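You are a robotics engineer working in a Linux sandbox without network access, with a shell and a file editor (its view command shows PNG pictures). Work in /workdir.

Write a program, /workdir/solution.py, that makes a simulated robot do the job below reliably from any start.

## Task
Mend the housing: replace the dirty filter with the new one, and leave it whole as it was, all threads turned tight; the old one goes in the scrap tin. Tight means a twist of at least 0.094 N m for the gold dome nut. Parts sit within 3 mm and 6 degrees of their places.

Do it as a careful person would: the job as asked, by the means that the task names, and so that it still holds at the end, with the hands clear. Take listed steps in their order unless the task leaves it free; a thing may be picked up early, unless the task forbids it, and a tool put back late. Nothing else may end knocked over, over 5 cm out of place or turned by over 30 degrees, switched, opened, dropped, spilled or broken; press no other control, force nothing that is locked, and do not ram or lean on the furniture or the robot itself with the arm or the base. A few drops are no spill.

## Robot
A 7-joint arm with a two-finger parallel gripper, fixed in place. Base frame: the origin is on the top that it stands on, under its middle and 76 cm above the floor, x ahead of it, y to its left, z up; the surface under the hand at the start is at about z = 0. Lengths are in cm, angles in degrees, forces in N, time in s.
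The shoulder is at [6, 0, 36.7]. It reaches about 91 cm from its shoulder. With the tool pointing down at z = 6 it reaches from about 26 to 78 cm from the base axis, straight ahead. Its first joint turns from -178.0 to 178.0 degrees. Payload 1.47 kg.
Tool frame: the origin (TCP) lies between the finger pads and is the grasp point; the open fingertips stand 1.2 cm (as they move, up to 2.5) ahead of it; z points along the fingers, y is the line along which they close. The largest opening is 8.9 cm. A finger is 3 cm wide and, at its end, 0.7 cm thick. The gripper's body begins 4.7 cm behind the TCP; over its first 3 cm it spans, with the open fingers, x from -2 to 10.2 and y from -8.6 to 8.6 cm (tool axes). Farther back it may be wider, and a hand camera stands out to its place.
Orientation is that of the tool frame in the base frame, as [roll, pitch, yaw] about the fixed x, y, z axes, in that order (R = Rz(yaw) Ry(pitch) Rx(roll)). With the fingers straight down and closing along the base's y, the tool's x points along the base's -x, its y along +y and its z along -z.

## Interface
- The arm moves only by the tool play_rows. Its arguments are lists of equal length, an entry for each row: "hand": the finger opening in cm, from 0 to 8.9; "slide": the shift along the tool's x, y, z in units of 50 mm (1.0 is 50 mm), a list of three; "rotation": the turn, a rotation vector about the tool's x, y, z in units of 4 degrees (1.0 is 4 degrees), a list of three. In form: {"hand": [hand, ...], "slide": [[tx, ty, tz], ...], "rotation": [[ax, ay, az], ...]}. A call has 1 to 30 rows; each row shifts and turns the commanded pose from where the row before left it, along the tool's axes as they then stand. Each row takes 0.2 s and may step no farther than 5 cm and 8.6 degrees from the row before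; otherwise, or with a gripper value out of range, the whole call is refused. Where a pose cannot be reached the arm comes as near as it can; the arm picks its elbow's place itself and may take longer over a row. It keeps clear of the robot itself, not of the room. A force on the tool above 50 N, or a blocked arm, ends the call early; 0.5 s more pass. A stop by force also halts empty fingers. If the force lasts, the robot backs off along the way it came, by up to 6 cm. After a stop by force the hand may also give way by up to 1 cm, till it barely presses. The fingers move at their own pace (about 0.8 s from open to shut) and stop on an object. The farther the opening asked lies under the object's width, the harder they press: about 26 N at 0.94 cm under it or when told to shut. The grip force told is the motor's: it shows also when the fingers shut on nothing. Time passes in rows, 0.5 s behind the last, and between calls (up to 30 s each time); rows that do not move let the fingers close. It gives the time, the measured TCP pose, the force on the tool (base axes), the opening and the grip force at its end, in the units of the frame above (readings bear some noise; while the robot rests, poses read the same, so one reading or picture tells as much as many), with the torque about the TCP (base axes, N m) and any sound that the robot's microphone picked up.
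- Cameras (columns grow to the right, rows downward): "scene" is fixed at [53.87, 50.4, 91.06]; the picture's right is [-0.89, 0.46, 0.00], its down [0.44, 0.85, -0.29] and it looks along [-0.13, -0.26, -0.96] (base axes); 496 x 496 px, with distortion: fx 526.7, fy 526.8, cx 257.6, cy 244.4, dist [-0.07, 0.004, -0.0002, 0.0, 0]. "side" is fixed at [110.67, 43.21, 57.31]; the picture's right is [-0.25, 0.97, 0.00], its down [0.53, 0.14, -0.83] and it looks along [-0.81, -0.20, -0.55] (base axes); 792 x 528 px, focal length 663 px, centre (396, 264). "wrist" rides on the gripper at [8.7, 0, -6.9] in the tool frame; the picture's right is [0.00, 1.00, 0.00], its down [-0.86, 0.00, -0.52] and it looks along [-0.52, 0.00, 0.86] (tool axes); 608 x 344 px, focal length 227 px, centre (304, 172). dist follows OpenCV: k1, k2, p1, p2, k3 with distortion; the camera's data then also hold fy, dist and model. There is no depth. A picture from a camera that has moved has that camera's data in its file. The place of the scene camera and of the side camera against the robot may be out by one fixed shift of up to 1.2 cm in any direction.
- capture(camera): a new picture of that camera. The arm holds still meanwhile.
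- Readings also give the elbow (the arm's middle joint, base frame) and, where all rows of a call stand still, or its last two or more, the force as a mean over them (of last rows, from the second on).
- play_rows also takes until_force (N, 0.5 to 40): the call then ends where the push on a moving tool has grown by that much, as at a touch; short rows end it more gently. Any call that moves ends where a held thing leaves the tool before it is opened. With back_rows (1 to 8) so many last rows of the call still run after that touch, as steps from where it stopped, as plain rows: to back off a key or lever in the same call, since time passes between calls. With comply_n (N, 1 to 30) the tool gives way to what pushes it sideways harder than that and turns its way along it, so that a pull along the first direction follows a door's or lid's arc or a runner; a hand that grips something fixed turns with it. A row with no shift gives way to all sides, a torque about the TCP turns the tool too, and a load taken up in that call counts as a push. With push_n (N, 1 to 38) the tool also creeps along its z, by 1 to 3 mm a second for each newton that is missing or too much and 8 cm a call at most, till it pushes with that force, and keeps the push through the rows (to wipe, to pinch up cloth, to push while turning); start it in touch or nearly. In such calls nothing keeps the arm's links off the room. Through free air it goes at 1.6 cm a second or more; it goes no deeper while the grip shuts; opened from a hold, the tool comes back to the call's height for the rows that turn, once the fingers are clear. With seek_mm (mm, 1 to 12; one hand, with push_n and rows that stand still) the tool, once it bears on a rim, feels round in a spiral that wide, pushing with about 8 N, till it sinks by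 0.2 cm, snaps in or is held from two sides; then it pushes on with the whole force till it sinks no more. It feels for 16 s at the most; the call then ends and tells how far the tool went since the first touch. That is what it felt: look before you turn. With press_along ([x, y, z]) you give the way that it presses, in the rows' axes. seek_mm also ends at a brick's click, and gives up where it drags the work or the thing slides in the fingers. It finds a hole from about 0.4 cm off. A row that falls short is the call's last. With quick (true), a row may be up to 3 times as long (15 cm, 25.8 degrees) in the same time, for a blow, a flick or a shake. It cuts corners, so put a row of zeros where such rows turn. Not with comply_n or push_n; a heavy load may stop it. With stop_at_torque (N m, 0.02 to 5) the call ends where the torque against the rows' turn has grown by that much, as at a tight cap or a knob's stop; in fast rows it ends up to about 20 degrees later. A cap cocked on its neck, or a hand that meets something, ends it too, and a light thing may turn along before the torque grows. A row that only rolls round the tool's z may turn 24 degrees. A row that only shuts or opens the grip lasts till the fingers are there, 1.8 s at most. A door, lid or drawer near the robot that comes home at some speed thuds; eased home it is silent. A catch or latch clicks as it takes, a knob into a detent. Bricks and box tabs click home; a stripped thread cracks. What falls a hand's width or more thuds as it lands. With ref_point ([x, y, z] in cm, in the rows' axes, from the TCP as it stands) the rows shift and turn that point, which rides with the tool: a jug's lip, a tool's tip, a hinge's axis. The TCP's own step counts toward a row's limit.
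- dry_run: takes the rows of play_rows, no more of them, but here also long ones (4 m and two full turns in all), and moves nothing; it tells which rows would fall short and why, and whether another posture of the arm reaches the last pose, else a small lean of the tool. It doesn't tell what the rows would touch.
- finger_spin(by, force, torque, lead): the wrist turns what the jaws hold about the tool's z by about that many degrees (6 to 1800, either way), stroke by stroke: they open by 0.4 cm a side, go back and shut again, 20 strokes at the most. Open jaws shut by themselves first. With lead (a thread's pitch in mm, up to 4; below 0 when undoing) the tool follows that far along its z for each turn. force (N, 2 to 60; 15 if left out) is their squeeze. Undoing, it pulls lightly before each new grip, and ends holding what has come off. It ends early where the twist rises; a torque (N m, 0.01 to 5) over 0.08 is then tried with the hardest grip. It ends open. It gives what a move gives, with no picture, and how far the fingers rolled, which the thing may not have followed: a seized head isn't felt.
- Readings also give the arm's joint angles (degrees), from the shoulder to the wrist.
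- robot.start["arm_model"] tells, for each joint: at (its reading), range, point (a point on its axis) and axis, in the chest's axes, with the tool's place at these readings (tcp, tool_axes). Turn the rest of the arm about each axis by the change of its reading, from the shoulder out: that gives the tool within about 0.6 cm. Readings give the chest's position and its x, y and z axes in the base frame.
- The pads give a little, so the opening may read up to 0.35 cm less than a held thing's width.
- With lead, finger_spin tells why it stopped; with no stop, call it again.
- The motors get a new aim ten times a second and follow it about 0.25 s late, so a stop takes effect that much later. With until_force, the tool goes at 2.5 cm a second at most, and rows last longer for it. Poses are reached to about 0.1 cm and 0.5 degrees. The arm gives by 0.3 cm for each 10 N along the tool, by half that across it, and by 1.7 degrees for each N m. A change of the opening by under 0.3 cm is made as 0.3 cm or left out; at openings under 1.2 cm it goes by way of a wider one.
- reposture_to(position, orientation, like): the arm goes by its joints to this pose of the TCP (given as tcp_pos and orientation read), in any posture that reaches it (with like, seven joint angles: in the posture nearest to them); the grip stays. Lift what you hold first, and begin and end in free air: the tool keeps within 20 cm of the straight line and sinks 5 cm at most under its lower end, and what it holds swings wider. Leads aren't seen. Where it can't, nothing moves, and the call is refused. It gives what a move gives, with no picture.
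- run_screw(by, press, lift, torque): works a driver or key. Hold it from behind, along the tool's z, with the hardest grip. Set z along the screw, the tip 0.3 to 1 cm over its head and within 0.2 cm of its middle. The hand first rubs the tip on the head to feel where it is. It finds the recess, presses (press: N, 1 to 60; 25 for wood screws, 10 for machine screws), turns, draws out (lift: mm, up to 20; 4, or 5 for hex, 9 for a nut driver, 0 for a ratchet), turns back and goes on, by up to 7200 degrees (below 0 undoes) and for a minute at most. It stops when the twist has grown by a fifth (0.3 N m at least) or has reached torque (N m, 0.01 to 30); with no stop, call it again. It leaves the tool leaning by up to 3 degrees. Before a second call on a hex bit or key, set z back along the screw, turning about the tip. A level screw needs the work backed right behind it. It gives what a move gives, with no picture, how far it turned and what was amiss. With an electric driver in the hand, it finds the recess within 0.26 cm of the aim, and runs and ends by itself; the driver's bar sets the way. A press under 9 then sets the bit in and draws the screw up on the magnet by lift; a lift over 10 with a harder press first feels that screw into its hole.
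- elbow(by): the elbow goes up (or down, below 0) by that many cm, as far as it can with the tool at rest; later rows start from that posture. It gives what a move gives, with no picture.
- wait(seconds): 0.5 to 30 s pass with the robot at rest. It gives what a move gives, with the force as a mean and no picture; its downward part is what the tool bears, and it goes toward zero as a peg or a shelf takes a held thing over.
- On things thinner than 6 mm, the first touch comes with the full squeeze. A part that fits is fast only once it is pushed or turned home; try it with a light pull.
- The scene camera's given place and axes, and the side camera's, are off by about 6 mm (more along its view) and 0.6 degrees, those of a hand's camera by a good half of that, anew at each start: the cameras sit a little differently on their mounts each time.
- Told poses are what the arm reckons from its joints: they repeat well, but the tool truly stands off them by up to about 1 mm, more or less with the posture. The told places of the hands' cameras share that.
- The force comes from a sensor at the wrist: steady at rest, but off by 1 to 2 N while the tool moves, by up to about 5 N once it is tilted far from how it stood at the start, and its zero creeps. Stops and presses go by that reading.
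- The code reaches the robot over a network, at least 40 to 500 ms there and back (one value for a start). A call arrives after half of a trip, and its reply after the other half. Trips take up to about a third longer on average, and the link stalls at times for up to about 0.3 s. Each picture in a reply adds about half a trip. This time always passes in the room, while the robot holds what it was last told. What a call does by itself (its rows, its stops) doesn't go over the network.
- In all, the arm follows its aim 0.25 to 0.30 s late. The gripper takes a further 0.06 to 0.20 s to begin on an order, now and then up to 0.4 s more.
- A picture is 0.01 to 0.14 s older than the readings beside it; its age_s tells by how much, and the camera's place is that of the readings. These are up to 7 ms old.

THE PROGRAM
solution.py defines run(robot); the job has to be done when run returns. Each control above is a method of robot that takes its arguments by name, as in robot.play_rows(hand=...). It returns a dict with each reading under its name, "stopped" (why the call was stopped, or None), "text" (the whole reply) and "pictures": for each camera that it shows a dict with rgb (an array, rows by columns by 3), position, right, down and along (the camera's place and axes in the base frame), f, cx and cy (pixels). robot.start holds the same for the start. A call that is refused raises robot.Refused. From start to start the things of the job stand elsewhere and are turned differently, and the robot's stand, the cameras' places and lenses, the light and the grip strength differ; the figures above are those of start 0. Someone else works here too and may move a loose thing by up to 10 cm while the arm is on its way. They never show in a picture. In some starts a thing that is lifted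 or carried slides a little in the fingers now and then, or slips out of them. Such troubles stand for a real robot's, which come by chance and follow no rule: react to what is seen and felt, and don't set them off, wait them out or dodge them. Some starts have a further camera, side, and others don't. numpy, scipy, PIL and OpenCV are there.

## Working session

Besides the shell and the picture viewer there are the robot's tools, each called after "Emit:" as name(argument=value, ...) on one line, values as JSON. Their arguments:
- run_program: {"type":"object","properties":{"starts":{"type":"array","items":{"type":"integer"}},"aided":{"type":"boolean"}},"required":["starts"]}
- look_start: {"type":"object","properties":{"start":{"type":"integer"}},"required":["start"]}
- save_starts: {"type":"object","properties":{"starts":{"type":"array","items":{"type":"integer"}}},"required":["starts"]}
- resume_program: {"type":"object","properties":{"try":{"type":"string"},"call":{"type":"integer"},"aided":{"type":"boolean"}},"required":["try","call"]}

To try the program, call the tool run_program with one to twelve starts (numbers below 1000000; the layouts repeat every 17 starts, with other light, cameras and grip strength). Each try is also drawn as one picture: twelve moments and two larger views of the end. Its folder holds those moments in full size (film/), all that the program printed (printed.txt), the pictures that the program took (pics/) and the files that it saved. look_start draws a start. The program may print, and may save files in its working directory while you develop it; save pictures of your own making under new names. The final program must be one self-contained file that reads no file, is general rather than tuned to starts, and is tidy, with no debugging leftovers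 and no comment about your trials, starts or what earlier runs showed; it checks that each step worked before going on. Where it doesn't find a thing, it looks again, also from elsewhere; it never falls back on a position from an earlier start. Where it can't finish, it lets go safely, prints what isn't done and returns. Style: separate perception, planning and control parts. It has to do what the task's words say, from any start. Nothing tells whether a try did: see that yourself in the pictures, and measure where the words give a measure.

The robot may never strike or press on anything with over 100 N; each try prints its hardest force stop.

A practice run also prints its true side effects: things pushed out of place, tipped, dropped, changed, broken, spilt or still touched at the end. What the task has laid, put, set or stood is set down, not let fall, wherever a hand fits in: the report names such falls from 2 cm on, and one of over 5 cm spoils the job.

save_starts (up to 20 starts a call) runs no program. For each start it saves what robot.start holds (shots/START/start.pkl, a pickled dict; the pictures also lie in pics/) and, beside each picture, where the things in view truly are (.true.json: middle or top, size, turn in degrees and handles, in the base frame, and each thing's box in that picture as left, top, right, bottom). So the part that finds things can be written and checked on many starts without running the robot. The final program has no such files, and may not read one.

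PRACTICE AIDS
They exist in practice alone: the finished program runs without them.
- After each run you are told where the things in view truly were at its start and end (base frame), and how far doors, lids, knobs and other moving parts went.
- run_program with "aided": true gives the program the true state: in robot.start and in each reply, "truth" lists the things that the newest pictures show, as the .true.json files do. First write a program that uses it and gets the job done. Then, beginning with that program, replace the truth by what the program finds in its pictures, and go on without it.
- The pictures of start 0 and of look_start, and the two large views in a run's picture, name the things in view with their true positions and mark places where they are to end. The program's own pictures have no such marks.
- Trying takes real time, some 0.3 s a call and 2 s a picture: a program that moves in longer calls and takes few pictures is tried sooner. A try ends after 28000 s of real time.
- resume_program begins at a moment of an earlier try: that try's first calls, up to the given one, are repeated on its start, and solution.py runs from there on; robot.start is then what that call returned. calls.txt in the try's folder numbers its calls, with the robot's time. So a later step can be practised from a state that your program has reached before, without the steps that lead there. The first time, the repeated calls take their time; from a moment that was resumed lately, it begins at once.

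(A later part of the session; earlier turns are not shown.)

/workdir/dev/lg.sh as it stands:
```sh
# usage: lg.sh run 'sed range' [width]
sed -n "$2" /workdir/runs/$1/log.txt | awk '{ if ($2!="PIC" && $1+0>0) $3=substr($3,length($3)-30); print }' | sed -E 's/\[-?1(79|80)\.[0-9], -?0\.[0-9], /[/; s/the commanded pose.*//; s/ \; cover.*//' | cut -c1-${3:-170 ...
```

```bash
cd /workdir && grep -n "50 N\|force on the tool went\|above" runs/027_start160/log.txt | cut -c1-300; n=$(grep -n "recover" runs/027_start160/log.txt | head -1 | cut -d: -f1); sh dev/lg.sh 027_start160 "$((n-34)),$((n+3))p" 260
```

```text
387:308 play fasten>transfer>screw_on>start_thread>roll 511.6 [44.37, 18.93, 10.67] [179.9, 0.1, 83.8] F [-4.0, -1.0, -2.6] T -0.02 w 1.28 g28 J [-14, 22, 37, 136, -29, 28, -36] stops so far: 1, the hardest at 50 N | stopped in row 7: the force on the tool passed its limit at 50 N (the readings are 
388:309 play art_thread>held_by_thread>move_z>move>follow 512.6 [44.7, 19.03, 11.22] [179.5, -0.2, 83.9] F [0.3, -0.4, -0.8] T -0.02 w 1.28 g28 J [-14, 22, 38, 136, -28, 29, -37] stops so far: 1, the hardest at 50 N
389:310 play art_thread>held_by_thread>move_z>move>follow 513.4 [44.7, 18.98, 11.3] [179.5, -0.2, 84.0] F [0.2, -0.2, -0.8] T -0.01 w 1.28 g28 J [-14, 22, 38, 136, -28, 29, -37] stops so far: 1, the hardest at 50 N
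390:311 play art_thread>held_by_thread>move_z>move>follow 514.2 [44.71, 18.98, 11.42] [179.5, -0.2, 84.0] F [0.2, -0.1, -0.8] T -0.01 w 1.28 g28 J [-14, 21, 38, 136, -28, 29, -38] stops so far: 1, the hardest at 50 N
391:312 play art_thread>held_by_thread>move_z>move>follow 515.1 [44.69, 18.98, 11.62] [179.5, -0.1, 84.0] F [0.3, -0.3, -0.9] T -0.02 w 1.28 g28 J [-15, 21, 38, 136, -27, 29, -38] stops so far: 1, the hardest at 50 N
392:313 play recover>park>carry>rise>move>follow 518.7 [44.67, 18.98, 12.01] [179.5, -0.2, 84.0] F [0.3, 0.0, -0.9] T -0.03 w 1.28 g28 J [-15, 20, 39, 137, -26, 30, -39] stops so far: 1, the hardest at 50 N
393:314 play fasten>transfer>recover>park>carry>follow 522.7 [42.85, 27.97, 5.12] [179.7, -0.3, 59.9] F [0.1, 0.2, -0.5] T -0.03 w 1.28 g28 J [10, 34, 24, 127, -34, 24, 2] stops so far: 1, the hardest at 50 N
394:315 play recover>park>set_down>settle>move>follow 523.5 [42.88, 27.98, 5.13] [179.7, -0.3, 59.9] F [0.1, 0.0, -0.4] T -0.02 w 1.28 g28 J [10, 34, 24, 127, -34, 24, 2] stops so far: 1, the hardest at 50 N
395:316 play transfer>recover>park>set_down>settle>follow 524.5 [42.72, 27.92, 4.96] [179.7, -0.3, 59.9] F [0.6, -0.5, -0.8] T -0.02 w 1.28 g28 J [10, 34, 24, 128, -34, 24, 2] stops so far: 1, the hardest at 50 N
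396:317 play transfer>recover>park>set_down>settle>follow 525.5 [42.65, 27.86, 4.97] [179.7, -0.3, 59.9] F [0.2, -0.3, -0.3] T -0.02 w 1.28 g28 J [10, 34, 24, 128, -34, 24, 2] stops so far: 1, the hardest at 50 N
397:318 play recover>park>set_down>move_z>move>follow 527.5 [42.69, 27.91, 3.95] [179.8, -0.3, 59.9] F [0.1, 0.1, 0.4] T -0.02 w 1.28 g28 J [11, 36, 22, 127, -35, 23, 3] stops so far: 1, the hardest at 50 N | stopped in row 6: the force on the tool changed by as much as was asked; the commanded pose
398:319 play ten>transfer>recover>park>let_go>set_fingers 528.9 [42.66, 27.9, 3.94] [179.8, -0.3, 59.9] F [0.2, 0.1, -0.5] T -0.02 w 2.84 g0 J [11, 36, 22, 127, -35, 23, 3] stops so far: 1, the hardest at 50 N
399:320 play transfer>recover>park>let_go>move>follow 530.4 [42.65, 27.87, 6.98] [179.7, -0.3, 59.9] F [0.4, -0.2, -0.6] T -0.02 w 2.84 g0 J [8, 31, 26, 129, -32, 26, 0] stops so far: 1, the hardest at 50 N
400:321 play recover>park>let_go>rise>move>follow 531.6 [42.61, 27.85, 13.72] [179.7, -0.4, 59.9] F [0.3, 0.3, -0.2] T -0.02 w 2.84 g0 J [2, 20, 35, 130, -21, 34, -7] stops so far: 1, the hardest at 50 N
401:322 play transfer>check_bench>travel>rise>move>follow 533.3 [42.46, 27.79, 25.72] [179.7, -0.3, 59.9] F [0.3, 0.0, -0.6] T -0.02 w 2.84 g0 J [-4, 3, 42, 126, -3, 51, -20] stops so far: 1, the hardest at 50 N
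402:323 play sten>transfer>check_bench>travel>move>follow 534.7 [40.03, 21.09, 25.69] [179.9, -0.2, 89.7] F [0.2, -0.1, -0.7] T -0.02 w 2.84 g0 J [-5, -10, 36, 138, 8, 50, -64] stops so far: 1, the hardest at 50 N
408:325 play fasten>transfer>take>set_fingers 536.3 [40.11, 21.05, 25.67] [179.9, -0.2, 89.5] F [0.4, -0.2, -0.6] T -0.02 w 2.84 g0 J [-5, -10, 36, 138, 8, 50, -64] stops so far: 1, the hardest at 50 N
409:326 play fasten>transfer>take>travel>move>follow 537.7 [42.63, 27.84, 25.72] [179.7, -0.4, 60.1] F [0.4, 0.4, -0.9] T -0.01 w 2.84 g0 J [-4, 4, 42, 126, -3, 51, -20] stops so far: 1, the hardest at 50 N
410:327 play fasten>transfer>take>travel>move>follow 539.5 [42.58, 27.82, 13.66] [179.9, -0.2, 60.1] F [0.1, 0.2, -0.3] T -0.02 w 2.84 g0 J [0, 21, 36, 130, -22, 34, -7] stops so far: 1, the hardest at 50 N
411:328 play fasten>transfer>take>move>follow 540.5 [42.76, 27.84, 7.95] [179.9, -0.2, 60.2] F [0.9, 0.0, -0.4] T -0.01 w 2.84 g0 J [6, 30, 29, 129, -31, 28, 0] stops so far: 1, the hardest at 50 N
414:330 play transfer>take>reach_round>settle>move>follow 541.6 [42.84, 27.97, 6.43] [179.9, -0.3, 60.6] F [0.2, -0.3, -0.3] T -0.03 w 2.84 g0 J [8, 32, 27, 128, -34, 26, 1] stops so far: 1, the hardest at 50 N
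415:331 play sten>transfer>take>reach_round>settle>follow 542.8 [42.68, 27.97, 6.49] [179.9, -0.3, 60.6] F [0.1, -0.1, -0.5] T -0.03 w 2.84 g0 J [8, 32, 27, 128, -33, 26, 1] stops so far: 1, the hardest at 50 N
416:332 play fasten>transfer>take>reach_round>move>follow 544.6 [42.69, 27.96, 3.94] [179.9, -0.3, 60.6] F [0.4, -0.1, -0.2] T -0.03 w 2.84 g0 J [10, 36, 23, 127, -36, 23, 3] stops so far: 1, the hardest at 50 N
417:333 play en>transfer>take>grip_flats>grip>set_fingers 546.0 [42.7, 27.95, 3.95] [179.9, -0.3, 60.6] F [0.1, -0.2, -0.3] T -0.03 w 1.32 g28 J [10, 36, 23, 127, -36, 23, 3] stops so far: 1, the hardest at 50 N
418:334 play fasten>transfer>take>move_z>move>follow 547.3 [42.7, 27.92, 4.75] [179.8, -0.3, 60.6] F [-0.1, 0.0, -0.5] T -0.02 w 1.32 g28 J [9, 35, 24, 128, -36, 24, 2] stops so far: 1, the hardest at 50 N
419:335 play start_thread>line_up>carry>rise>move>follow 549.0 [42.71, 27.91, 4.93] [179.9, -0.3, 60.6] F [0.5, -0.3, -0.6] T -0.02 w 1.32 g28 J [9, 34, 25, 128, -35, 24, 2] stops so far: 1, the hardest at 50 N
420:336 play r>screw_on>start_thread>line_up>carry>follow 552.7 [44.28, 19.03, 11.76] [179.7, -0.1, 89.2] F [0.1, 0.0, -0.6] T -0.02 w 1.32 g28 J [-16, 21, 40, 137, -28, 30, -43] stops so far: 1, the hardest at 50 N
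424:338 play _on>start_thread>set_down>settle>move>follow 556.6 [44.46, 18.9, 11.73] [179.5, 0.1, 146.4] F [0.6, 0.1, -0.6] T -0.02 w 1.28 g28 J [-28, 26, 52, 136, -39, 33, -92] stops so far: 1, the hardest at 50 N
425:339 play _on>start_thread>set_down>move_z>move>follow 558.4 [44.42, 18.94, 10.71] [179.5, 0.0, 146.3] F [-0.3, 0.1, -0.4] T -0.01 w 1.28 g28 J [-26, 27, 49, 136, -41, 32, -91] stops so far: 1, the hardest at 50 N | stopped in row 6: the force on the tool changed by as much as was asked; the comm
426:340 play fasten>transfer>screw_on>start_thread>roll 563.0 [44.43, 19.0, 10.65] [-179.9, 0.2, -93.7] F [-1.7, 2.6, -3.4] T -0.01 w 1.28 g28 J [23, 17, 3, 138, -2, 25, 121] stops so far: 1, the hardest at 50 N
427:341 play ten>transfer>screw_on>swing_back>set_fingers 565.3 [44.42, 18.99, 10.64] [-179.9, 0.2, -93.6] F [0.2, -0.1, -0.7] T -0.01 w 2.84 g0 J [23, 17, 3, 138, -2, 25, 121] stops so far: 1, the hardest at 50 N
428:342 play fasten>transfer>screw_on>swing_back>roll 567.9 [44.43, 18.94, 10.79] [179.4, 0.1, 146.6] F [0.4, 0.0, -0.6] T -0.01 w 2.84 g0 J [-24, 26, 46, 136, -38, 31, -93] stops so far: 1, the hardest at 50 N
429:343 play ten>transfer>screw_on>swing_back>move>follow 568.7 [44.43, 18.93, 10.75] [179.4, 0.1, 146.5] F [0.5, 0.1, -0.6] T -0.02 w 2.84 g0 J [-23, 26, 46, 136, -38, 30, -93] stops so far: 1, the hardest at 50 N
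430:344 wait fasten>transfer>screw_on>lasting_twist 569.8 [44.43, 18.93, 10.75] [179.4, 0.1, 146.5] F [0.3, 0.0, -0.3] T -0.02 w 2.84 g0 J [-23, 26, 46, 136, -38, 30, -93] stops so far: 1, the hardest at 50 N
431:345 play ransfer>screw_on>grip_flats>grip>set_fingers 571.6 [44.42, 18.92, 10.75] [179.5, 0.1, 146.5] F [0.1, -0.8, -0.4] T -0.02 w 1.28 g28 J [-23, 26, 46, 136, -38, 30, -93] stops so far: 1, the hardest at 50 N
432:346 play fasten>transfer>screw_on>run_down>roll 576.6 [44.39, 19.02, 10.68] [-179.8, 0.1, -93.7] F [-1.0, 2.9, -0.2] T -0.03 w 1.28 g28 J [23, 17, 3, 138, -2, 25, 122] stops so far: 1, the hardest at 50 N
433:347 play ten>transfer>screw_on>swing_back>set_fingers 578.1 [44.37, 18.96, 10.71] [-179.8, 0.1, -93.7] F [0.2, -0.3, -0.4] T -0.02 w 2.84 g0 J [23, 17, 3, 138, -2, 25, 122] stops so far: 1, the hardest at 50 N
434:348 play fasten>transfer>screw_on>swing_back>roll 580.7 [44.43, 19.0, 10.79] [179.5, 0.2, 146.5] F [0.2, -0.1, -0.7] T -0.01 w 2.84 g0 J [-23, 26, 46, 136, -38, 31, -93] stops so far: 1, the hardest at 50 N
435:349 play ten>transfer>screw_on>swing_back>move>follow 581.5 [44.44, 18.95, 10.56] [179.5, 0.1, 146.2] F [0.3, 0.0, -0.2] T -0.01 w 2.84 g0 J [-23, 26, 46, 136, -38, 30, -93] stops so far: 1, the hardest at 50 N
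436:350 play ransfer>screw_on>grip_flats>grip>set_fingers 582.9 [44.43, 18.94, 10.57] [179.5, 0.1, 146.2] F [0.0, -0.8, -0.2] T -0.01 w 1.28 g28 J [-23, 26, 46, 136, -38, 30, -93] stops so far: 1, the hardest at 50 N
437:351 play fasten>transfer>screw_on>run_down>roll 587.7 [44.43, 19.0, 10.49] [-179.7, 0.0, -93.7] F [0.0, 2.7, -0.3] T -0.01 w 1.28 g28 J [26, 18, 0, 138, 0, 24, 120] stops so far: 1, the hardest at 50 N
438:352 play ten>transfer>screw_on>swing_back>set_fingers 589.1 [44.4, 19.01, 10.57] [-179.7, 0.0, -93.7] F [0.2, 0.0, -0.6] T -0.02 w 2.84 g0 J [26, 17, 0, 138, 0, 24, 120] stops so far: 1, the hardest at 50 N
439:353 play fasten>transfer>screw_on>swing_back>roll 591.8 [44.4, 19.0, 10.59] [179.9, 0.3, 146.7] F [0.3, -0.1, -0.6] T -0.03 w 2.84 g0 J [-23, 26, 46, 136, -38, 31, -92] stops so far: 1, the hardest at 50 N
440:354 play ten>transfer>screw_on>swing_back>move>follow 592.6 [44.43, 18.98, 10.42] [179.9, 0.2, 146.3] F [0.1, -0.3, -0.4] T -0.02 w 2.84 g0 J [-23, 26, 46, 136, -39, 31, -92] stops so far: 1, the hardest at 50 N
441:355 play ransfer>screw_on>grip_flats>grip>set_fingers 594.0 [44.43, 18.97, 10.41] [180.0, 0.2, 146.3] F [0.1, -0.7, -0.5] T -0.02 w 1.28 g28 J [-23, 26, 46, 136, -39, 31, -92] stops so far: 1, the hardest at 50 N
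442:356 play fasten>transfer>screw_on>run_down>roll 598.8 [44.42, 18.99, 10.33] [-179.8, 0.3, -93.5] F [0.7, 0.9, -0.3] T -0.01 w 1.28 g28 J [26, 18, 0, 138, 0, 24, 119] stops so far: 1, the hardest at 50 N
443:357 play ten>transfer>screw_on>swing_back>set_fingers 600.2 [44.42, 18.98, 10.43] [-179.8, 0.3, -93.6] F [0.0, 0.0, -0.1] T -0.03 w 2.84 g0 J [26, 18, 0, 138, 0, 24, 120] stops so far: 1, the hardest at 50 N
444:358 play fasten>transfer>screw_on>swing_back>roll 602.9 [44.46, 18.94, 10.42] [179.5, 0.4, 146.4] F [0.6, -0.1, -0.4] T -0.02 w 2.84 g0 J [-23, 26, 45, 136, -39, 30, -92] stops so far: 1, the hardest at 50 N
445:359 play ten>transfer>screw_on>swing_back>move>follow 603.7 [44.34, 18.96, 10.24] [179.6, 0.3, 146.1] F [-0.4, -0.1, -1.1] T -0.03 w 2.84 g0 J [-22, 26, 45, 136, -39, 30, -92] stops so far: 1, the hardest at 50 N
446:360 play ransfer>screw_on>grip_flats>grip>set_fingers 605.1 [44.4, 18.97, 10.26] [179.5, 0.3, 146.6] F [0.2, 0.2, -0.4] T -0.01 w 1.28 g28 J [-22, 26, 45, 136, -39, 30, -92] stops so far: 1, the hardest at 50 N
447:361 play fasten>transfer>screw_on>run_down>roll 610.9 [44.4, 18.98, 10.19] [-179.6, 0.3, -93.6] F [1.8, 0.8, -0.4] T -0.03 w 1.28 g28 J [27, 18, -1, 138, 1, 24, 119] stops so far: 1, the hardest at 50 N
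448:362 play ten>transfer>screw_on>swing_back>set_fingers 613.1 [44.39, 18.99, 10.24] [-179.7, 0.3, -93.6] F [0.2, -0.1, -0.4] T -0.03 w 2.84 g0 J [27, 18, -1, 138, 1, 24, 119] stops so far: 1, the hardest at 50 N
449:363 play fasten>transfer>screw_on>swing_back>roll 615.7 [44.45, 18.97, 10.33] [179.5, 0.1, 146.6] F [0.5, -0.1, -0.4] T -0.02 w 2.84 g0 J [-23, 26, 45, 136, -38, 30, -93] stops so far: 1, the hardest at 50 N
450:364 play ten>transfer>screw_on>swing_back>move>follow 616.5 [44.42, 18.97, 10.31] [179.6, 0.0, 146.3] F [0.4, 0.0, -0.4] T -0.02 w 2.84 g0 J [-22, 26, 45, 136, -38, 30, -92] stops so far: 1, the hardest at 50 N
451:365 wait fasten>transfer>screw_on>lasting_twist 617.6 [44.42, 18.97, 10.31] [179.6, 0.0, 146.3] F [0.4, -0.1, -0.6] T -0.02 w 2.84 g0 J [-22, 26, 45, 136, -38, 30, -92] stops so far: 1, the hardest at 50 N
452:366 play ransfer>screw_on>grip_flats>grip>set_fingers 619.0 [44.42, 18.96, 10.3] [179.6, 0.0, 146.3] F [0.3, 0.0, -0.7] T -0.02 w 1.28 g28 J [-22, 26, 45, 136, -38, 30, -92] stops so far: 1, the hardest at 50 N
453:367 play fasten>transfer>screw_on>run_down>roll 625.6 [44.4, 18.99, 10.23] [-179.8, 0.1, -93.4] F [0.9, 0.2, -0.8] T -0.04 w 1.28 g28 J [27, 18, -1, 138, 0, 24, 119] stops so far: 1, the hardest at 50 N
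454:368 play ten>transfer>screw_on>swing_back>set_fingers 627.8 [44.39, 18.98, 10.26] [-179.8, 0.1, -93.4] F [0.0, 0.2, -0.5] T -0.02 w 2.84 g0 J [27, 18, -1, 138, 0, 24, 119] stops so far: 1, the hardest at 50 N
455:369 play fasten>transfer>screw_on>swing_back>roll 630.4 [44.39, 18.93, 10.27] [179.6, 0.3, 146.9] F [0.1, 0.1, -0.6] T -0.02 w 2.84 g0 J [-22, 26, 45, 136, -39, 30, -93] stops so far: 1, the hardest at 50 N
456:370 play ten>transfer>screw_on>swing_back>move>follow 631.2 [44.41, 18.91, 10.28] [179.6, 0.4, 146.5] F [0.5, 0.1, -0.1] T -0.02 w 2.84 g0 J [-22, 26, 45, 136, -39, 30, -92] stops so far: 1, the hardest at 50 N
457:371 play ransfer>screw_on>grip_flats>grip>set_fingers 632.6 [44.42, 18.93, 10.27] [179.6, 0.3, 146.5] F [0.6, 0.6, -0.5] T -0.03 w 1.28 g28 J [-22, 26, 45, 136, -39, 30, -92] stops so far: 1, the hardest at 50 N
458:372 play fasten>transfer>screw_on>run_down>roll 637.7 [44.4, 18.99, 10.18] [-179.7, 0.3, -93.9] F [-2.0, 2.6, 0.0] T -0.02 w 1.28 g28 J [28, 18, -1, 138, 1, 24, 119] stops so far: 1, the hardest at 50 N
459:373 play ten>transfer>screw_on>swing_back>set_fingers 639.1 [44.46, 18.9, 10.29] [-179.7, 0.3, -93.4] F [0.3, 0.2, -0.6] T -0.02 w 2.84 g0 J [27, 18, -1, 138, 1, 24, 119] stops so far: 1, the hardest at 50 N
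460:374 play fasten>transfer>screw_on>swing_back>roll 641.7 [44.46, 18.94, 10.35] [179.6, 0.1, 146.7] F [0.4, -0.1, -0.5] T -0.02 w 2.84 g0 J [-22, 26, 45, 136, -38, 30, -93] stops so far: 1, the hardest at 50 N
461:375 play ten>transfer>screw_on>swing_back>move>follow 642.5 [44.43, 18.93, 10.32] [179.6, 0.0, 146.3] F [0.2, 0.1, -0.4] T -0.02 w 2.84 g0 J [-22, 26, 45, 136, -38, 30, -93] stops so far: 1, the hardest at 50 N
462:376 play ransfer>screw_on>grip_flats>grip>set_fingers 643.9 [44.43, 18.94, 10.32] [179.6, 0.1, 146.3] F [0.2, 0.3, -0.3] T -0.01 w 1.28 g28 J [-22, 26, 45, 136, -38, 30, -93] stops so far: 1, the hardest at 50 N
463:377 play fasten>transfer>screw_on>run_down>roll 648.5 [44.41, 18.96, 10.24] [-179.7, 0.4, -93.8] F [0.5, 0.5, -0.9] T -0.01 w 1.28 g28 J [27, 18, -1, 138, 1, 24, 119] stops so far: 1, the hardest at 50 N
464:378 play ten>transfer>screw_on>swing_back>set_fingers 649.8 [44.4, 18.96, 10.23] [-179.7, 0.4, -93.8] F [0.3, 0.0, -0.6] T -0.03 w 2.84 g0 J [27, 18, -1, 138, 1, 24, 119] stops so far: 1, the hardest at 50 N
465:379 play fasten>transfer>screw_on>swing_back>roll 652.4 [44.46, 19.02, 10.29] [179.5, 0.2, 146.8] F [-0.1, 0.3, -0.5] T -0.02 w 2.84 g0 J [-22, 26, 45, 136, -38, 30, -93] stops so far: 1, the hardest at 50 N
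466:380 play ten>transfer>screw_on>swing_back>move>follow 653.2 [44.46, 18.96, 10.31] [179.6, 0.2, 146.5] F [0.2, 0.4, -0.5] T -0.03 w 2.84 g0 J [-22, 26, 45, 136, -38, 30, -93] stops so far: 1, the hardest at 50 N
< truncated lines 71-144 >
...back>set_fingers 794.9 [37.23, 19.06, 10.2] [179.6, -0.2, -88.8] F [-0.1, 0.3, -0.6] T -0.03 w 2.84 g0 J [53, 11, -20, 150, 11, 20, 112] stops so far: 1, the hardest at 50 N
550:458 play fasten>transfer>screw_on>swing_back>roll 797.5 [37.13, 19.07, 10.25] [-179.9, 0.2, 151.5] F [0.0, 0.3, -0.7] T -0.04 w 2.84 g0 J [12, 10, 18, 150, -10, 20, -112] stops so far: 1, the hardest at 50 N
551:459 play ten>transfer>screw_on>swing_back>move>follow 798.3 [37.14, 19.07, 10.26] [-179.9, 0.2, 151.2] F [0.1, 0.4, -0.6] T -0.03 w 2.84 g0 J [12, 10, 18, 150, -10, 20, -112] stops so far: 1, the hardest at 50 N
552:460 play ransfer>screw_on>grip_flats>grip>set_fingers 799.7 [37.12, 19.05, 10.25] [-179.9, 0.2, 151.7] F [-0.7, -1.2, -0.5] T -0.02 w 1.32 g28 J [12, 10, 18, 150, -10, 20, -113] stops so far: 1, the hardest at 50 N
553:461 play fasten>transfer>screw_on>run_down>roll 805.1 [37.12, 19.03, 10.17] [179.8, -0.1, -88.5] F [0.9, 1.3, -0.5] T -0.04 w 1.28 g28 J [52, 11, -19, 150, 10, 20, 112] stops so far: 1, the hardest at 50 N
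554:462 play ten>transfer>screw_on>swing_back>set_fingers 806.5 [37.15, 19.02, 10.26] [179.8, -0.1, -88.5] F [0.1, 0.1, -0.7] T -0.02 w 2.84 g0 J [52, 11, -19, 150, 10, 20, 113] stops so far: 1, the hardest at 50 N
555:463 play fasten>transfer>screw_on>swing_back>roll 809.2 [37.19, 19.02, 10.24] [-179.6, 0.1, 151.8] F [0.2, 0.0, -0.6] T -0.02 w 2.84 g0 J [15, 11, 15, 150, -9, 20, -114] stops so far: 1, the hardest at 50 N
556:464 play ten>transfer>screw_on>swing_back>move>follow 810.0 [37.15, 19.01, 10.27] [-179.6, 0.1, 151.5] F [0.6, 0.2, -0.2] T -0.02 w 2.84 g0 J [15, 10, 15, 150, -9, 20, -114] stops so far: 1, the hardest at 50 N
557:465 play ransfer>screw_on>grip_flats>grip>set_fingers 811.4 [37.14, 18.99, 10.27] [-179.6, 0.1, 151.5] F [-0.3, -1.0, 0.0] T -0.01 w 1.28 g28 J [15, 10, 15, 150, -9, 20, -114] stops so far: 1, the hardest at 50 N
558:466 play fasten>transfer>screw_on>run_down>roll 816.8 [37.14, 19.05, 10.18] [179.7, -0.2, -88.6] F [0.7, 0.1, -0.3] T -0.04 w 1.28 g28 J [51, 11, -18, 150, 10, 20, 113] stops so far: 1, the hardest at 50 N
559:467 play ten>transfer>screw_on>swing_back>set_fingers 819.0 [37.11, 19.04, 10.25] [179.7, -0.2, -88.6] F [0.1, -0.1, -0.8] T -0.02 w 2.84 g0 J [51, 11, -18, 150, 9, 20, 113] stops so far: 1, the hardest at 50 N
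560:468 play fasten>transfer>screw_on>swing_back>roll 821.7 [37.13, 19.09, 10.24] [-179.8, 0.0, 151.7] F [-0.1, 0.3, -0.6] T -0.03 w 2.84 g0 J [14, 10, 16, 150, -9, 20, -114] stops so far: 1, the hardest at 50 N
561:469 play ten>transfer>screw_on>swing_back>move>follow 822.5 [37.13, 19.08, 10.23] [-179.8, 0.0, 151.4] F [0.2, 0.4, -0.6] T -0.02 w 2.84 g0 J [14, 10, 16, 150, -9, 20, -113] stops so far: 1, the hardest at 50 N
562:470 play ransfer>screw_on>grip_flats>grip>set_fingers 823.9 [37.09, 19.02, 10.21] [-179.6, 0.0, 151.4] F [-0.9, -2.3, -0.1] T -0.04 w 1.28 g28 J [14, 10, 16, 150, -9, 20, -113] stops so far: 1, the hardest at 50 N
563:471 play fasten>transfer>screw_on>run_down>roll 829.5 [37.13, 18.99, 10.13] [179.7, -0.5, -86.1] F [-1.2, -0.2, -0.4] T -0.06 w 1.32 g28 J [53, 11, -20, 150, 10, 20, 110] stops so far: 1, the hardest at 50 N | stopped in row 20: the torque grew by the amount asked; the commanded pose is now the 
564:472 play sten>transfer>screw_on>run_down>tighten>roll 830.4 [37.13, 18.99, 10.13] [179.7, -0.5, -89.6] F [-0.5, -0.8, -0.2] T 0.03 w 1.32 g28 J [54, 11, -20, 150, 11, 20, 113] stops so far: 1, the hardest at 50 N
565:473 wait sfer>screw_on>run_down>tighten>lasting_twist 831.5 [37.13, 18.99, 10.13] [179.7, -0.5, -89.7] F [-0.2, -0.1, -0.5] T -0.01 w 1.32 g29 J [54, 11, -20, 150, 11, 20, 114] stops so far: 1, the hardest at 50 N
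566:474 play sten>transfer>screw_on>run_down>tighten>roll 832.3 [37.13, 18.99, 10.13] [179.7, -0.4, -93.5] F [-0.5, -0.3, -0.1] T 0.01 w 1.32 g28 J [54, 11, -21, 150, 11, 20, 117] stops so far: 1, the hardest at 50 N
567:475 wait sfer>screw_on>run_down>tighten>lasting_twist 833.4 [37.13, 18.99, 10.13] [179.7, -0.4, -93.5] F [0.0, -0.1, -0.4] T -0.01 w 1.32 g28 J [54, 11, -21, 150, 11, 20, 117] stops so far: 1, the hardest at 50 N
568:476 play sten>transfer>screw_on>run_down>tighten>roll 834.2 [37.13, 18.99, 10.13] [179.7, -0.4, -97.7] F [0.6, 0.2, -0.4] T 0.1 w 1.32 g28 J [55, 11, -22, 150, 12, 20, 121] stops so far: 1, the hardest at 50 N
569:477 wait sfer>screw_on>run_down>tighten>lasting_twist 835.3 [37.13, 18.99, 10.13] [179.7, -0.4, -97.8] F [0.1, -0.3, 0.0] T 0.04 w 1.32 g28 J [55, 11, -22, 150, 12, 20, 121] stops so far: 1, the hardest at 50 N
570:478 play sten>transfer>screw_on>run_down>tighten>roll 836.1 [37.12, 18.99, 10.13] [179.7, -0.4, -99.4] F [-0.3, -0.9, 0.3] T 0.09 w 1.32 g28 J [55, 11, -22, 150, 12, 20, 122] stops so far: 1, the hardest at 50 N
571:479 wait sfer>screw_on>run_down>tighten>lasting_twist 837.2 [37.12, 18.99, 10.13] [179.7, -0.4, -99.6] F [0.0, 0.0, -0.3] T 0.03 w 1.32 g28 J [55, 11, -22, 150, 12, 20, 122] stops so far: 1, the hardest at 50 N
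572:480 play sten>transfer>screw_on>run_down>tighten>roll 838.1 [37.12, 18.99, 10.13] [179.7, -0.4, -103.5] F [0.2, -0.2, -0.2] T 0.15 w 1.32 g28 J [56, 11, -22, 150, 12, 20, 126] stops so far: 1, the hardest at 50 N
573:481 wait sfer>screw_on>run_down>tighten>lasting_twist 839.2 [37.12, 18.99, 10.13] [179.7, -0.4, -103.6] F [0.3, -0.1, -0.4] T 0.05 w 1.32 g28 J [56, 11, -22, 150, 12, 20, 126] stops so far: 1, the hardest at 50 N
574:482 play sten>transfer>screw_on>run_down>tighten>roll 840.0 [37.12, 18.99, 10.13] [179.7, -0.4, -105.4] F [-0.2, 0.3, -0.3] T 0.11 w 1.32 g27 J [56, 11, -23, 150, 12, 20, 128] stops so far: 1, the hardest at 50 N
575:483 wait sfer>screw_on>run_down>tighten>lasting_twist 841.1 [37.12, 18.99, 10.13] [179.7, -0.4, -105.5] F [0.2, 0.1, -0.3] T 0.07 w 1.32 g28 J [56, 11, -23, 150, 12, 20, 128] stops so far: 1, the hardest at 50 N
576:484 play sten>transfer>screw_on>run_down>tighten>roll 841.9 [37.12, 18.99, 10.13] [179.7, -0.4, -107.6] F [0.0, -0.1, -0.6] T 0.19 w 1.32 g28 J [57, 11, -23, 150, 13, 20, 130] stops so far: 1, the hardest at 50 N
577:485 wait sfer>screw_on>run_down>tighten>lasting_twist 843.0 [37.12, 18.99, 10.13] [179.7, -0.5, -107.8] F [-0.1, -0.2, -0.4] T 0.05 w 1.32 g28 J [57, 11, -23, 150, 12, 20, 130] stops so far: 1, the hardest at 50 N
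578:486 play sten>transfer>screw_on>run_down>tighten>roll 843.9 [37.12, 18.99, 10.13] [179.7, -0.4, -109.4] F [0.0, -0.2, -0.2] T 0.17 w 1.32 g28 J [57, 11, -23, 150, 13, 20, 132] stops so far: 1, the hardest at 50 N
579:487 wait sfer>screw_on>run_down>tighten>lasting_twist 845.0 [37.12, 18.99, 10.13] [179.7, -0.4, -109.6] F [1.1, 0.6, -0.5] T 0.09 w 1.32 g28 J [57, 11, -23, 150, 13, 20, 132] stops so far: 1, the hardest at 50 N
580:488 play sten>transfer>screw_on>run_down>tighten>roll 845.8 [37.12, 19.0, 10.13] [179.8, -0.4, -111.2] F [0.6, -0.1, -0.3] T 0.24 w 1.32 g28 J [57, 11, -24, 150, 13, 20, 133] stops so far: 1, the hardest at 50 N
581:489 wait sfer>screw_on>run_down>tighten>lasting_twist 846.9 [37.12, 19.0, 10.13] [179.8, -0.4, -111.4] F [0.1, -0.2, 0.0] T 0.08 w 1.32 g28 J [57, 11, -24, 150, 13, 20, 134] stops so far: 1, the hardest at 50 N
582:490 play sten>transfer>screw_on>run_down>tighten>roll 847.7 [37.12, 19.01, 10.13] [179.8, -0.4, -113.3] F [0.1, -0.7, 0.3] T 0.19 w 1.32 g27 J [58, 11, -24, 150, 13, 20, 135] stops so far: 1, the hardest at 50 N
583:491 wait sfer>screw_on>run_down>tighten>lasting_twist 848.8 [37.12, 19.01, 10.13] [179.8, -0.4, -113.5] F [0.3, -0.2, -0.4] T 0.15 w 1.32 g28 J [58, 11, -24, 150, 13, 20, 135] stops so far: 1, the hardest at 50 N
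584:492 play fasten>transfer>screw_on>set_fingers 850.2 [37.12, 19.01, 10.12] [179.8, -0.4, -114.0] F [0.0, -0.2, -0.4] T -0.03 w 2.75 g0 J [58, 11, -24, 150, 13, 20, 136] stops so far: 1, the hardest at 50 N
585:493 play fasten>transfer>screw_on>rise>move>follow 851.2 [37.1, 18.96, 13.65] [179.8, -0.4, -114.0] F [-0.3, 0.3, -0.6] T -0.03 w 2.75 g0 J [60, 4, -28, 150, 4, 27, 143] stops so far: 1, the hardest at 50 N
586:494 play inspect>check_bench>travel>rise>move>follow 852.9 [37.1, 18.95, 25.75] [179.9, -0.4, -114.0] F [0.2, -0.2, -0.3] T -0.03 w 2.75 g0 J [59, -16, -27, 144, -10, 51, 153] stops so far: 1, the hardest at 50 N
587:495 play inspect>check_bench>travel>move>follow 859.1 [39.81, 21.06, 25.7] [180.0, -0.1, 89.8] F [0.1, 0.0, -0.6] T -0.04 w 2.75 g0 J [94, -17, -60, 138, -18, 52, -44] stops so far: 1, the hardest at 50 N
588:496 repo inspect>check_bench>square_up 861.1 [39.77, 21.02, 25.73] [-179.9, 0.2, 89.5] F [0.3, 0.1, -0.5] T -0.02 w 2.75 g0 J [32, -8, 0, 138, 0, 50, -57] stops so far: 1, the hardest at 50 N
592:498 play inspect>look_at>travel>move>follow 862.8 [40.65, 17.9, 25.74] [179.7, -0.2, 89.4] F [-0.4, 0.1, -0.2] T -0.03 w 2.75 g0 J [30, -10, -3, 140, -1, 50, -62] stops so far: 1, the hardest at 50 N
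593:499 play inspect>look_at>travel>move>follow 864.0 [40.76, 17.91, 17.76] [179.7, -0.2, 89.5] F [0.4, 0.3, -0.5] T -0.03 w 2.75 g0 J [30, 0, -2, 145, 0, 35, -62] stops so far: 1, the hardest at 50 N
284 play ransfer>take>travel>move>follow 464.8 [42.58, 27.96, 25.73] [60.0] F [0.8, 0.1, -0.4] T -0.03 w 2.79 g0 J [-8, 4, 47, 125, -4, 52, -19]
285 play ransfer>take>travel>move>follow 466.4 [42.58, 28.06, 13.71] [60.1] F [0.5, 0.0, -0.1] T -0.02 w 2.79 g0 J [-3, 22, 40, 130, -25, 35, -4]
286 play asten>transfer>take>move>follow 467.4 [42.6, 28.02, 7.97] [60.1] F [0.5, 0.0, -0.5] T -0.03 w 2.79 g0 J [3, 31, 32, 129, -34, 29, 2]
287 PIC 26 fasten>transfer>take>look new [41.1, 19.0, 5.0] y-36 t0 ; cap [41.1, 19.1, 6.6] y180 t0 ; nut [42.5, 27.9, 2.0] y-30 t0 ; nut [33.5, 25.1, 2.0] y0 t0
   fit nut 1 0.57 [42.51 27.91  2.  ] y 59.1 t 0.0 from [42.57 27.91  2.  ]
288 play >reach_round>settle>move>follow 468.5 [42.58, 27.96, 6.47] [59.1] F [0.3, -0.3, -0.5] T -0.01 w 2.79 g0 J [5, 33, 29, 128, -36, 27, 4]
289 play er>take>reach_round>move>follow 470.3 [42.58, 28.02, 3.96] [59.1] F [0.3, -0.3, -0.5] T -0.01 w 2.79 g0 J [8, 37, 26, 127, -40, 24, 7]
290 play ake>grip_flats>grip>set_fingers 471.7 [42.52, 28.01, 3.98] [59.1] F [0.4, -0.2, -0.6] T -0.02 w 1.28 g28 J [8, 37, 26, 127, -40, 24, 7]
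291 play ransfer>take>move_z>move>follow 473.0 [42.53, 27.92, 4.77] [59.1] F [0.0, -0.4, -0.5] T -0.02 w 1.28 g28 J [7, 36, 27, 127, -38, 25, 6]
292 play >line_up>carry>rise>move>follow 474.5 [42.52, 27.93, 4.92] [59.1] F [0.4, -0.3, -0.7] T -0.02 w 1.28 g28 J [7, 35, 27, 127, -38, 25, 6]
293 play art_thread>line_up>carry>follow 478.1 [44.79, 19.16, 11.82] [90.0] F [0.1, -0.2, -0.7] T -0.02 w 1.28 g28 J [-20, 23, 44, 135, -31, 31, -41]
294 PIC 27 ew_on>start_thread>line_up>update_cover>look new [41.1, 19.0, 5.0] y-36 t0 ; cap [41.1, 19.1, 6.6] y180 t0 ; nut [44.8, 19.1, 10.1] y0 t0 ; nut [33.5, 25.1, 2.0] y0 t0 ; dir [63.9, 24.1, 3.6] y180 t0
   cover (array([41.2 , 19.  ,  2.72]), 0.21)
   fit nut 1 0.51 [44.79 18.97  9.84] y 90.0 t 0.0 from [44.79 19.07  9.84]
295 play ead>set_down>settle>move>follow 481.9 [44.63, 19.13, 11.81] [146.0] F [0.2, -0.2, -0.4] T -0.01 w 1.28 g28 J [-30, 28, 54, 135, -42, 35, -90]
296 play ead>set_down>move_z>move>follow 483.8 [44.65, 19.23, 10.87] [145.9] F [0.3, -0.3, 0.3] T -0.02 w 1.28 g29 J [-28, 30, 52, 134, -44, 34, -88] stopped in row 6: the force on the tool changed by as much as was asked; 
297 play sfer>screw_on>start_thread>roll 488.4 [44.64, 19.18, 10.82] [-93.9] F [0.5, -0.2, -0.9] T -0.01 w 1.28 g28 J [18, 18, 8, 137, -5, 25, 124]
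298 play ld_by_thread>move_z>move>follow 489.2 [44.6, 19.17, 11.11] [-94.3] F [0.6, -0.3, -0.6] T -0.02 w 1.28 g28 J [18, 17, 8, 137, -5, 26, 124]
299 play ld_by_thread>move_z>move>follow 490.0 [44.64, 19.18, 11.22] [-94.2] F [0.5, -0.3, -1.0] T -0.02 w 1.28 g28 J [18, 17, 8, 137, -5, 26, 124]
300 play ld_by_thread>move_z>move>follow 490.8 [44.64, 19.15, 11.43] [-94.2] F [0.1, -0.3, -0.8] T -0.02 w 1.28 g28 J [18, 16, 8, 137, -5, 26, 124]
301 play ld_by_thread>move_z>move>follow 491.6 [44.62, 19.17, 11.54] [-94.2] F [0.1, -0.5, -0.9] T -0.02 w 1.28 g28 J [18, 16, 8, 137, -5, 26, 124]
302 play >line_up>carry>rise>move>follow 493.2 [44.61, 19.15, 11.76] [-94.2] F [0.4, -0.1, -1.0] T -0.01 w 1.28 g28 J [18, 16, 8, 137, -5, 27, 124]
303 play art_thread>line_up>carry>follow 499.9 [44.6, 19.19, 11.8] [23.4] F [0.4, -0.3, -0.6] T -0.03 w 1.28 g28 J [-4, 18, 29, 137, -19, 28, 17]
304 play art_thread>line_up>carry>follow 504.0 [44.64, 19.12, 11.74] [90.3] F [0.3, -0.3, -0.7] T -0.02 w 1.28 g28 J [-16, 21, 40, 136, -28, 30, -44]
305 PIC 28 ew_on>start_thread>line_up>update_cover>look new [41.1, 19.1, 5.0] y-38 t0 ; cap [41.1, 19.1, 6.6] y179 t0 ; nut [44.6, 19.2, 10.0] y0 t0 ; nut [33.5, 25.2, 2.0] y0 t0 ; dir [63.9, 24.1, 3.6] y180 t0
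   cover (array([41.07, 19.11,  2.72]), -0.43)
   fit nut 1 0.52 [44.65 19.03  9.76] y 90.3 t 0.2 from [44.65 18.93  9.76]
306 play ead>set_down>settle>move>follow 507.9 [44.54, 19.12, 11.76] [146.0] F [0.2, -0.4, -0.3] T -0.02 w 1.28 g28 J [-28, 26, 51, 135, -38, 34, -92]
307 play ead>set_down>move_z>move>follow 509.7 [44.52, 19.1, 10.85] [146.0] F [0.5, -0.4, 0.6] T -0.02 w 1.28 g28 J [-26, 28, 49, 135, -40, 33, -91] stopped in row 6: the force on the tool changed by as much as was asked; 
308 play sfer>screw_on>start_thread>roll 511.6 [44.37, 18.93, 10.67] [83.8] F [-4.0, -1.0, -2.6] T -0.02 w 1.28 g28 J [-14, 22, 37, 136, -29, 28, -36] stops so far: 1, the hardest at 50 N | stopped in row 7: the force on the tool passed its limit at 50 N (the 
309 play ld_by_thread>move_z>move>follow 512.6 [44.7, 19.03, 11.22] [83.9] F [0.3, -0.4, -0.8] T -0.02 w 1.28 g28 J [-14, 22, 38, 136, -28, 29, -37] stops so far: 1, the hardest at 50 N
310 play ld_by_thread>move_z>move>follow 513.4 [44.7, 18.98, 11.3] [84.0] F [0.2, -0.2, -0.8] T -0.01 w 1.28 g28 J [-14, 22, 38, 136, -28, 29, -37] stops so far: 1, the hardest at 50 N
311 play ld_by_thread>move_z>move>follow 514.2 [44.71, 18.98, 11.42] [84.0] F [0.2, -0.1, -0.8] T -0.01 w 1.28 g28 J [-14, 21, 38, 136, -28, 29, -38] stops so far: 1, the hardest at 50 N
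312 play ld_by_thread>move_z>move>follow 515.1 [44.69, 18.98, 11.62] [84.0] F [0.3, -0.3, -0.9] T -0.02 w 1.28 g28 J [-15, 21, 38, 136, -27, 29, -38] stops so far: 1, the hardest at 50 N
313 play ver>park>carry>rise>move>follow 518.7 [44.67, 18.98, 12.01] [84.0] F [0.3, 0.0, -0.9] T -0.03 w 1.28 g28 J [-15, 20, 39, 137, -26, 30, -39] stops so far: 1, the hardest at 50 N
314 play nsfer>recover>park>carry>follow 522.7 [42.85, 27.97, 5.12] [59.9] F [0.1, 0.2, -0.5] T -0.03 w 1.28 g28 J [10, 34, 24, 127, -34, 24, 2] stops so far: 1, the hardest at 50 N
315 play ark>set_down>settle>move>follow 523.5 [42.88, 27.98, 5.13] [59.9] F [0.1, 0.0, -0.4] T -0.02 w 1.28 g28 J [10, 34, 24, 127, -34, 24, 2] stops so far: 1, the hardest at 50 N
316 play ver>park>set_down>settle>follow 524.5 [42.72, 27.92, 4.96] [59.9] F [0.6, -0.5, -0.8] T -0.02 w 1.28 g28 J [10, 34, 24, 128, -34, 24, 2] stops so far: 1, the hardest at 50 N
```

```bash
cd /workdir && n=$(grep -n "recover" runs/027_start151/log.txt | head -1 | cut -d: -f1); sh dev/lg.sh 027_start151 "$((n-12)),$((n+50))p" 230
```

```text
243 play fit>transfer>take>move>follow 432.5 [29.7, 17.11, 10.6] [38.5] F [0.0, 0.4, 0.4] T 0.0 w 5.48 g0 J [4, -1, 33, 165, 2, 16, -4]
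244 PIC 20 fit>transfer>take>look new [29.6, 17.2, 3.2] y37 t0 ; cap [30.9, 26.5, 2.0] y-150 t0 ; nut [42.7, 27.9, 2.0] y90 t0 ; nut [33.6, 12.2, 2.0] y0 t0
   fit new filter 1 0.59 [29.63 17.29  3.17] y -7.0 t 0.0 from [29.61 17.25  3.17]
245 play >reach_round>settle>move>follow 433.9 [29.71, 17.14, 9.15] [38.4] F [0.0, 0.4, -0.2] T 0.0 w 5.48 g0 J [3, 4, 30, 164, -10, 12, 5]
246 play >take>reach_round>settle>follow 435.1 [29.6, 17.21, 9.03] [38.5] F [-0.1, 0.5, 0.4] T 0.0 w 5.48 g0 J [3, 4, 30, 165, -11, 12, 5]
247 play er>take>reach_round>move>follow 437.1 [29.62, 17.21, 6.56] [38.5] F [-0.2, 0.6, 0.2] T 0.0 w 5.48 g0 J [12, 12, 17, 162, -30, 7, 19]
248 play >transfer>take>grip>set_fingers 438.6 [29.64, 17.21, 6.57] [38.5] F [0.2, 0.3, 0.6] T 0.0 w 3.81 g28 J [12, 12, 17, 162, -30, 7, 19]
249 play ransfer>take>move_z>move>follow 440.0 [29.57, 17.22, 7.37] [38.4] F [-0.1, 0.4, -0.3] T -0.01 w 3.81 g28 J [8, 9, 22, 163, -24, 9, 15]
250 play fer>insert>line_up>carry>follow 445.9 [41.08, 19.05, 11.85] [0.5] F [0.1, 0.5, 0.1] T -0.02 w 3.81 g28 J [6, 12, 21, 144, -10, 26, 36]
251 PIC 21 it>transfer>insert>line_up>update_cover>look new [41.0, 19.1, 8.5] y-1 t0 ; cap [30.9, 26.5, 2.0] y-150 t0 ; nut [42.7, 27.9, 2.0] y90 t0 ; nut [33.6, 12.2, 2.0] y0 t0
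   cover (array([41.18, 19.12,  2.69]), -0.09)
   fit new filter 1 0.38 [41.15 19.04  8.45] y 0.5 t 0.2 from [41.1  19.04  8.45]
252 play nsfer>recover>park>carry>follow 453.0 [32.2, 18.67, 8.95] [30.3] F [-0.4, 0.5, -0.4] T 0.01 w 3.81 g28 J [3, 9, 28, 158, -17, 15, 18]
253 play ark>set_down>settle>move>follow 453.9 [32.24, 18.66, 8.95] [30.2] F [-0.1, 0.5, -0.1] T 0.0 w 3.81 g28 J [3, 9, 28, 158, -17, 14, 18]
254 play ark>set_down>move_z>move>follow 457.0 [32.21, 18.68, 6.56] [30.2] F [-0.1, 0.5, 0.5] T 0.0 w 3.81 g28 J [10, 15, 19, 157, -28, 10, 26] stopped in row 12: the force on the tool changed by as much as was asked; 
255 play recover>park>let_go>set_fingers 458.6 [32.21, 18.68, 6.56] [30.2] F [-0.2, 0.6, 0.3] T 0.0 w 5.48 g0 J [10, 15, 19, 157, -28, 10, 26]
256 play recover>park>let_go>move>follow 460.1 [32.18, 18.7, 9.54] [30.2] F [-0.1, 0.5, 0.1] T -0.01 w 5.48 g0 J [2, 7, 31, 159, -13, 16, 15]
257 play er>park>let_go>rise>move>follow 461.3 [32.19, 18.69, 13.68] [30.2] F [-0.1, 0.5, 0.1] T 0.0 w 5.48 g0 J [1, -5, 36, 159, 7, 25, 1]
258 play k_bench>travel>rise>move>follow 463.1 [32.15, 18.71, 25.76] [30.2] F [0.1, 0.5, 0.1] T 0.0 w 5.48 g0 J [5, -28, 30, 152, 17, 54, -8]
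259 play >check_bench>travel>move>follow 465.4 [40.17, 21.13, 25.69] [90.6] F [-0.2, 0.7, 0.2] T 0.0 w 5.48 g0 J [8, -8, 23, 137, 4, 50, -62]
260 PIC 22 fit>transfer>check_bench>look new [32.2, 18.7, 3.2] y29 t0 ; cap [30.9, 26.5, 2.0] y-150 t0 ; nut [42.7, 27.9, 2.0] y90 t0 ; nut [33.6, 12.2, 2.0] y0 t0 ; dir [63.9, 24.1, 3.6] y180 t0
   cover (array([41.17, 19.1 ,  2.69]), -0.08)
   fit nut 1 0.58 [33.59 12.32  1.97] y 90.7 t 0.0 from [33.52 12.21  1.97]
   fit nut 1 0.56 [42.67 27.86  1.97] y 79.6 t 0.0 from [42.66 27.82  1.97]
   fit cap 1 0.51 [30.97 26.6   1.97] y 30.4 t 0.0 from [30.95 26.54  1.97]
   fit dirty filter 1 0.74 [63.85 24.22  3.57] y 0.4 t 0.0 from [63.94 24.24  3.57]
   fit new filter 1 0.59 [32.22 18.73  3.17] y 30.2 t 0.0 from [32.23 18.69  3.17]
261 play fit>transfer>take>set_fingers 467.7 [40.17, 21.13, 25.69] [90.4] F [-0.3, 0.5, 0.2] T 0.0 w 5.48 g0 J [8, -8, 23, 137, 4, 50, -62]
262 play ransfer>take>travel>move>follow 470.0 [32.19, 18.62, 25.71] [30.3] F [-0.1, 0.4, 0.4] T 0.0 w 5.48 g0 J [5, -28, 30, 152, 17, 54, -8]
263 play ransfer>take>travel>move>follow 471.8 [32.2, 18.66, 13.7] [30.5] F [-0.1, 0.6, 0.1] T 0.0 w 5.48 g0 J [-1, -5, 38, 159, 7, 25, 0]
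264 play fit>transfer>take>move>follow 472.9 [32.24, 18.67, 10.63] [30.5] F [-0.3, 0.6, 0.3] T 0.0 w 5.48 g0 J [-3, 4, 36, 159, -9, 18, 11]
265 PIC 23 fit>transfer>take>look new [32.2, 18.7, 3.2] y29 t0 ; cap [30.9, 26.5, 2.0] y-150 t0 ; nut [42.7, 27.9, 2.0] y90 t0 ; nut [33.6, 12.2, 2.0] y0 t0
   fit new filter 1 0.58 [32.24 18.76  3.17] y 30.2 t 0.0 from [32.23 18.69  3.17]
266 play >reach_round>settle>move>follow 474.4 [32.23, 18.66, 9.07] [30.5] F [-0.2, 0.4, 0.2] T 0.0 w 5.48 g0 J [0, 9, 32, 158, -18, 15, 18]
267 play er>take>reach_round>move>follow 476.3 [32.23, 18.72, 6.52] [30.5] F [-0.2, 0.6, 0.2] T 0.0 w 5.48 g0 J [8, 15, 21, 156, -31, 11, 28]
268 play >transfer>take>grip>set_fingers 477.9 [32.23, 18.73, 6.53] [30.5] F [0.0, 0.7, 0.6] T 0.01 w 3.81 g28 J [8, 15, 21, 157, -31, 11, 28]
269 play ransfer>take>move_z>move>follow 479.3 [32.19, 18.68, 7.35] [30.5] F [-0.1, 0.6, -0.2] T 0.0 w 3.81 g28 J [5, 13, 24, 157, -28, 12, 25]
270 play >line_up>carry>rise>move>follow 481.1 [32.18, 18.66, 8.97] [30.5] F [0.0, 0.7, -0.1] T 0.0 w 3.81 g28 J [0, 9, 31, 158, -19, 15, 19]
271 play fer>insert>line_up>carry>follow 486.5 [41.08, 19.07, 11.8] [0.1] F [-0.1, 0.6, 0.0] T 0.0 w 3.81 g27 J [-2, 14, 29, 143, -15, 26, 39]
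272 PIC 24 it>transfer>insert>line_up>update_cover>look new [41.0, 19.1, 8.5] y-1 t0 ; cap [30.9, 26.5, 2.0] y-150 t0 ; nut [42.7, 27.9, 2.0] y90 t0 ; nut [33.6, 12.2, 2.0] y0 t0
   cover (array([41.15, 19.11,  2.69]), -0.07)
   fit new filter 1 0.47 [41.08 19.07  8.44] y 0.1 t 0.3 from [41.09 19.07  8.44]
273 play ert>set_down>settle>move>follow 488.0 [41.08, 19.06, 11.8] [0.2] F [-0.2, 0.4, -0.1] T 0.0 w 3.81 g28 J [-2, 13, 29, 143, -15, 26, 39]
274 play ert>set_down>move_z>move>follow 492.0 [41.16, 19.11, 8.35] [0.2] F [0.5, -0.3, 0.8] T 0.0 w 3.81 g28 J [2, 20, 23, 142, -22, 21, 45] stopped in row 16: the force on the tool changed by as much as was asked; 
275 play nsfer>insert>let_go>set_fingers 493.6 [41.16, 19.11, 8.35] [0.2] F [0.0, 0.5, 0.3] T 0.0 w 5.48 g0 J [2, 20, 23, 142, -22, 21, 45]
276 play nsfer>insert>let_go>move>follow 495.1 [41.11, 19.1, 11.33] [0.1] F [0.1, 0.6, 0.2] T -0.02 w 5.48 g0 J [-2, 14, 28, 143, -16, 25, 40]
277 play >insert>let_go>rise>move>follow 496.1 [41.07, 19.1, 13.71] [0.2] F [-0.1, 0.5, 0.2] T 0.01 w 5.48 g0 J [-3, 10, 31, 144, -10, 29, 36]
278 play k_bench>travel>rise>move>follow 497.9 [41.0, 19.18, 25.71] [0.2] F [-0.2, 0.4, 0.0] T 0.0 w 5.48 g0 J [-4, -9, 32, 138, 6, 50, 24]
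279 play >check_bench>travel>move>follow 501.2 [40.14, 21.13, 25.68] [90.3] F [-0.2, 0.8, 0.2] T 0.0 w 5.48 g0 J [6, -8, 25, 138, 4, 50, -62]
280 PIC 25 fit>transfer>check_bench>look new [41.1, 19.1, 5.0] y-1 t0 ; cap [30.9, 26.5, 2.0] y-150 t0 ; nut [42.7, 27.9, 2.0] y90 t0 ; nut [33.6, 12.2, 2.0] y0 t0 ; dir [63.9, 24.1, 3.6] y180 t0
   cover (array([41.14, 19.11,  2.69]), -0.08)
   fit nut 1 0.55 [33.56 12.28  1.97] y 84.9 t 0.0 from [33.52 12.21  1.97]
   fit nut 1 0.54 [42.66 27.89  1.97] y 73.9 t 0.0 from [42.66 27.82  1.97]
   fit cap 1 0.51 [30.93 26.61  1.97] y 30.3 t 0.0 from [30.95 26.54  1.97]
   fit dirty filter 1 0.74 [63.81 24.23  3.57] y 0.4 t 0.0 from [63.94 24.24  3.57]
281 play fit>transfer>take>set_fingers 503.8 [40.14, 21.13, 25.67] [90.1] F [-0.1, 0.8, 0.1] T 0.0 w 6.99 g0 J [6, -8, 25, 138, 4, 50, -62]
282 play ransfer>take>travel>move>follow 506.2 [30.88, 26.47, 25.67] [30.5] F [0.3, 0.4, 0.4] T 0.01 w 6.99 g0 J [5, -20, 40, 145, 16, 52, 3]
283 play ransfer>take>travel>move>follow 508.0 [30.85, 26.51, 13.71] [30.6] F [0.0, 0.7, 0.0] T 0.0 w 6.99 g0 J [0, 4, 46, 151, -6, 26, 21]
284 play fit>transfer>take>move>follow 509.4 [30.88, 26.53, 7.65] [30.6] F [-0.3, 0.7, 0.1] T 0.01 w 6.99 g0 J [11, 19, 30, 149, -32, 17, 40]
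285 PIC 26 fit>transfer>take>look new [41.1, 19.1, 5.0] y-1 t0 ; cap [30.9, 26.5, 2.0] y-150 t0 ; nut [42.7, 27.9, 2.0] y90 t0 ; nut [33.6, 12.2, 2.0] y0 t0
   fit cap 1 0.43 [31.   26.65  1.97] y 30.0 t 0.0 from [30.95 26.54  1.97]
286 play >reach_round>settle>move>follow 511.0 [30.92, 26.58, 6.11] [30.6] F [-0.1, 0.7, 0.1] T 0.0 w 6.99 g0 J [12, 22, 27, 148, -39, 16, 45]
287 play er>take>reach_round>move>follow 512.9 [30.89, 26.59, 3.6] [30.6] F [-0.1, 0.8, 0.2] T 0.0 w 6.99 g0 J [18, 27, 20, 146, -45, 12, 50]
```

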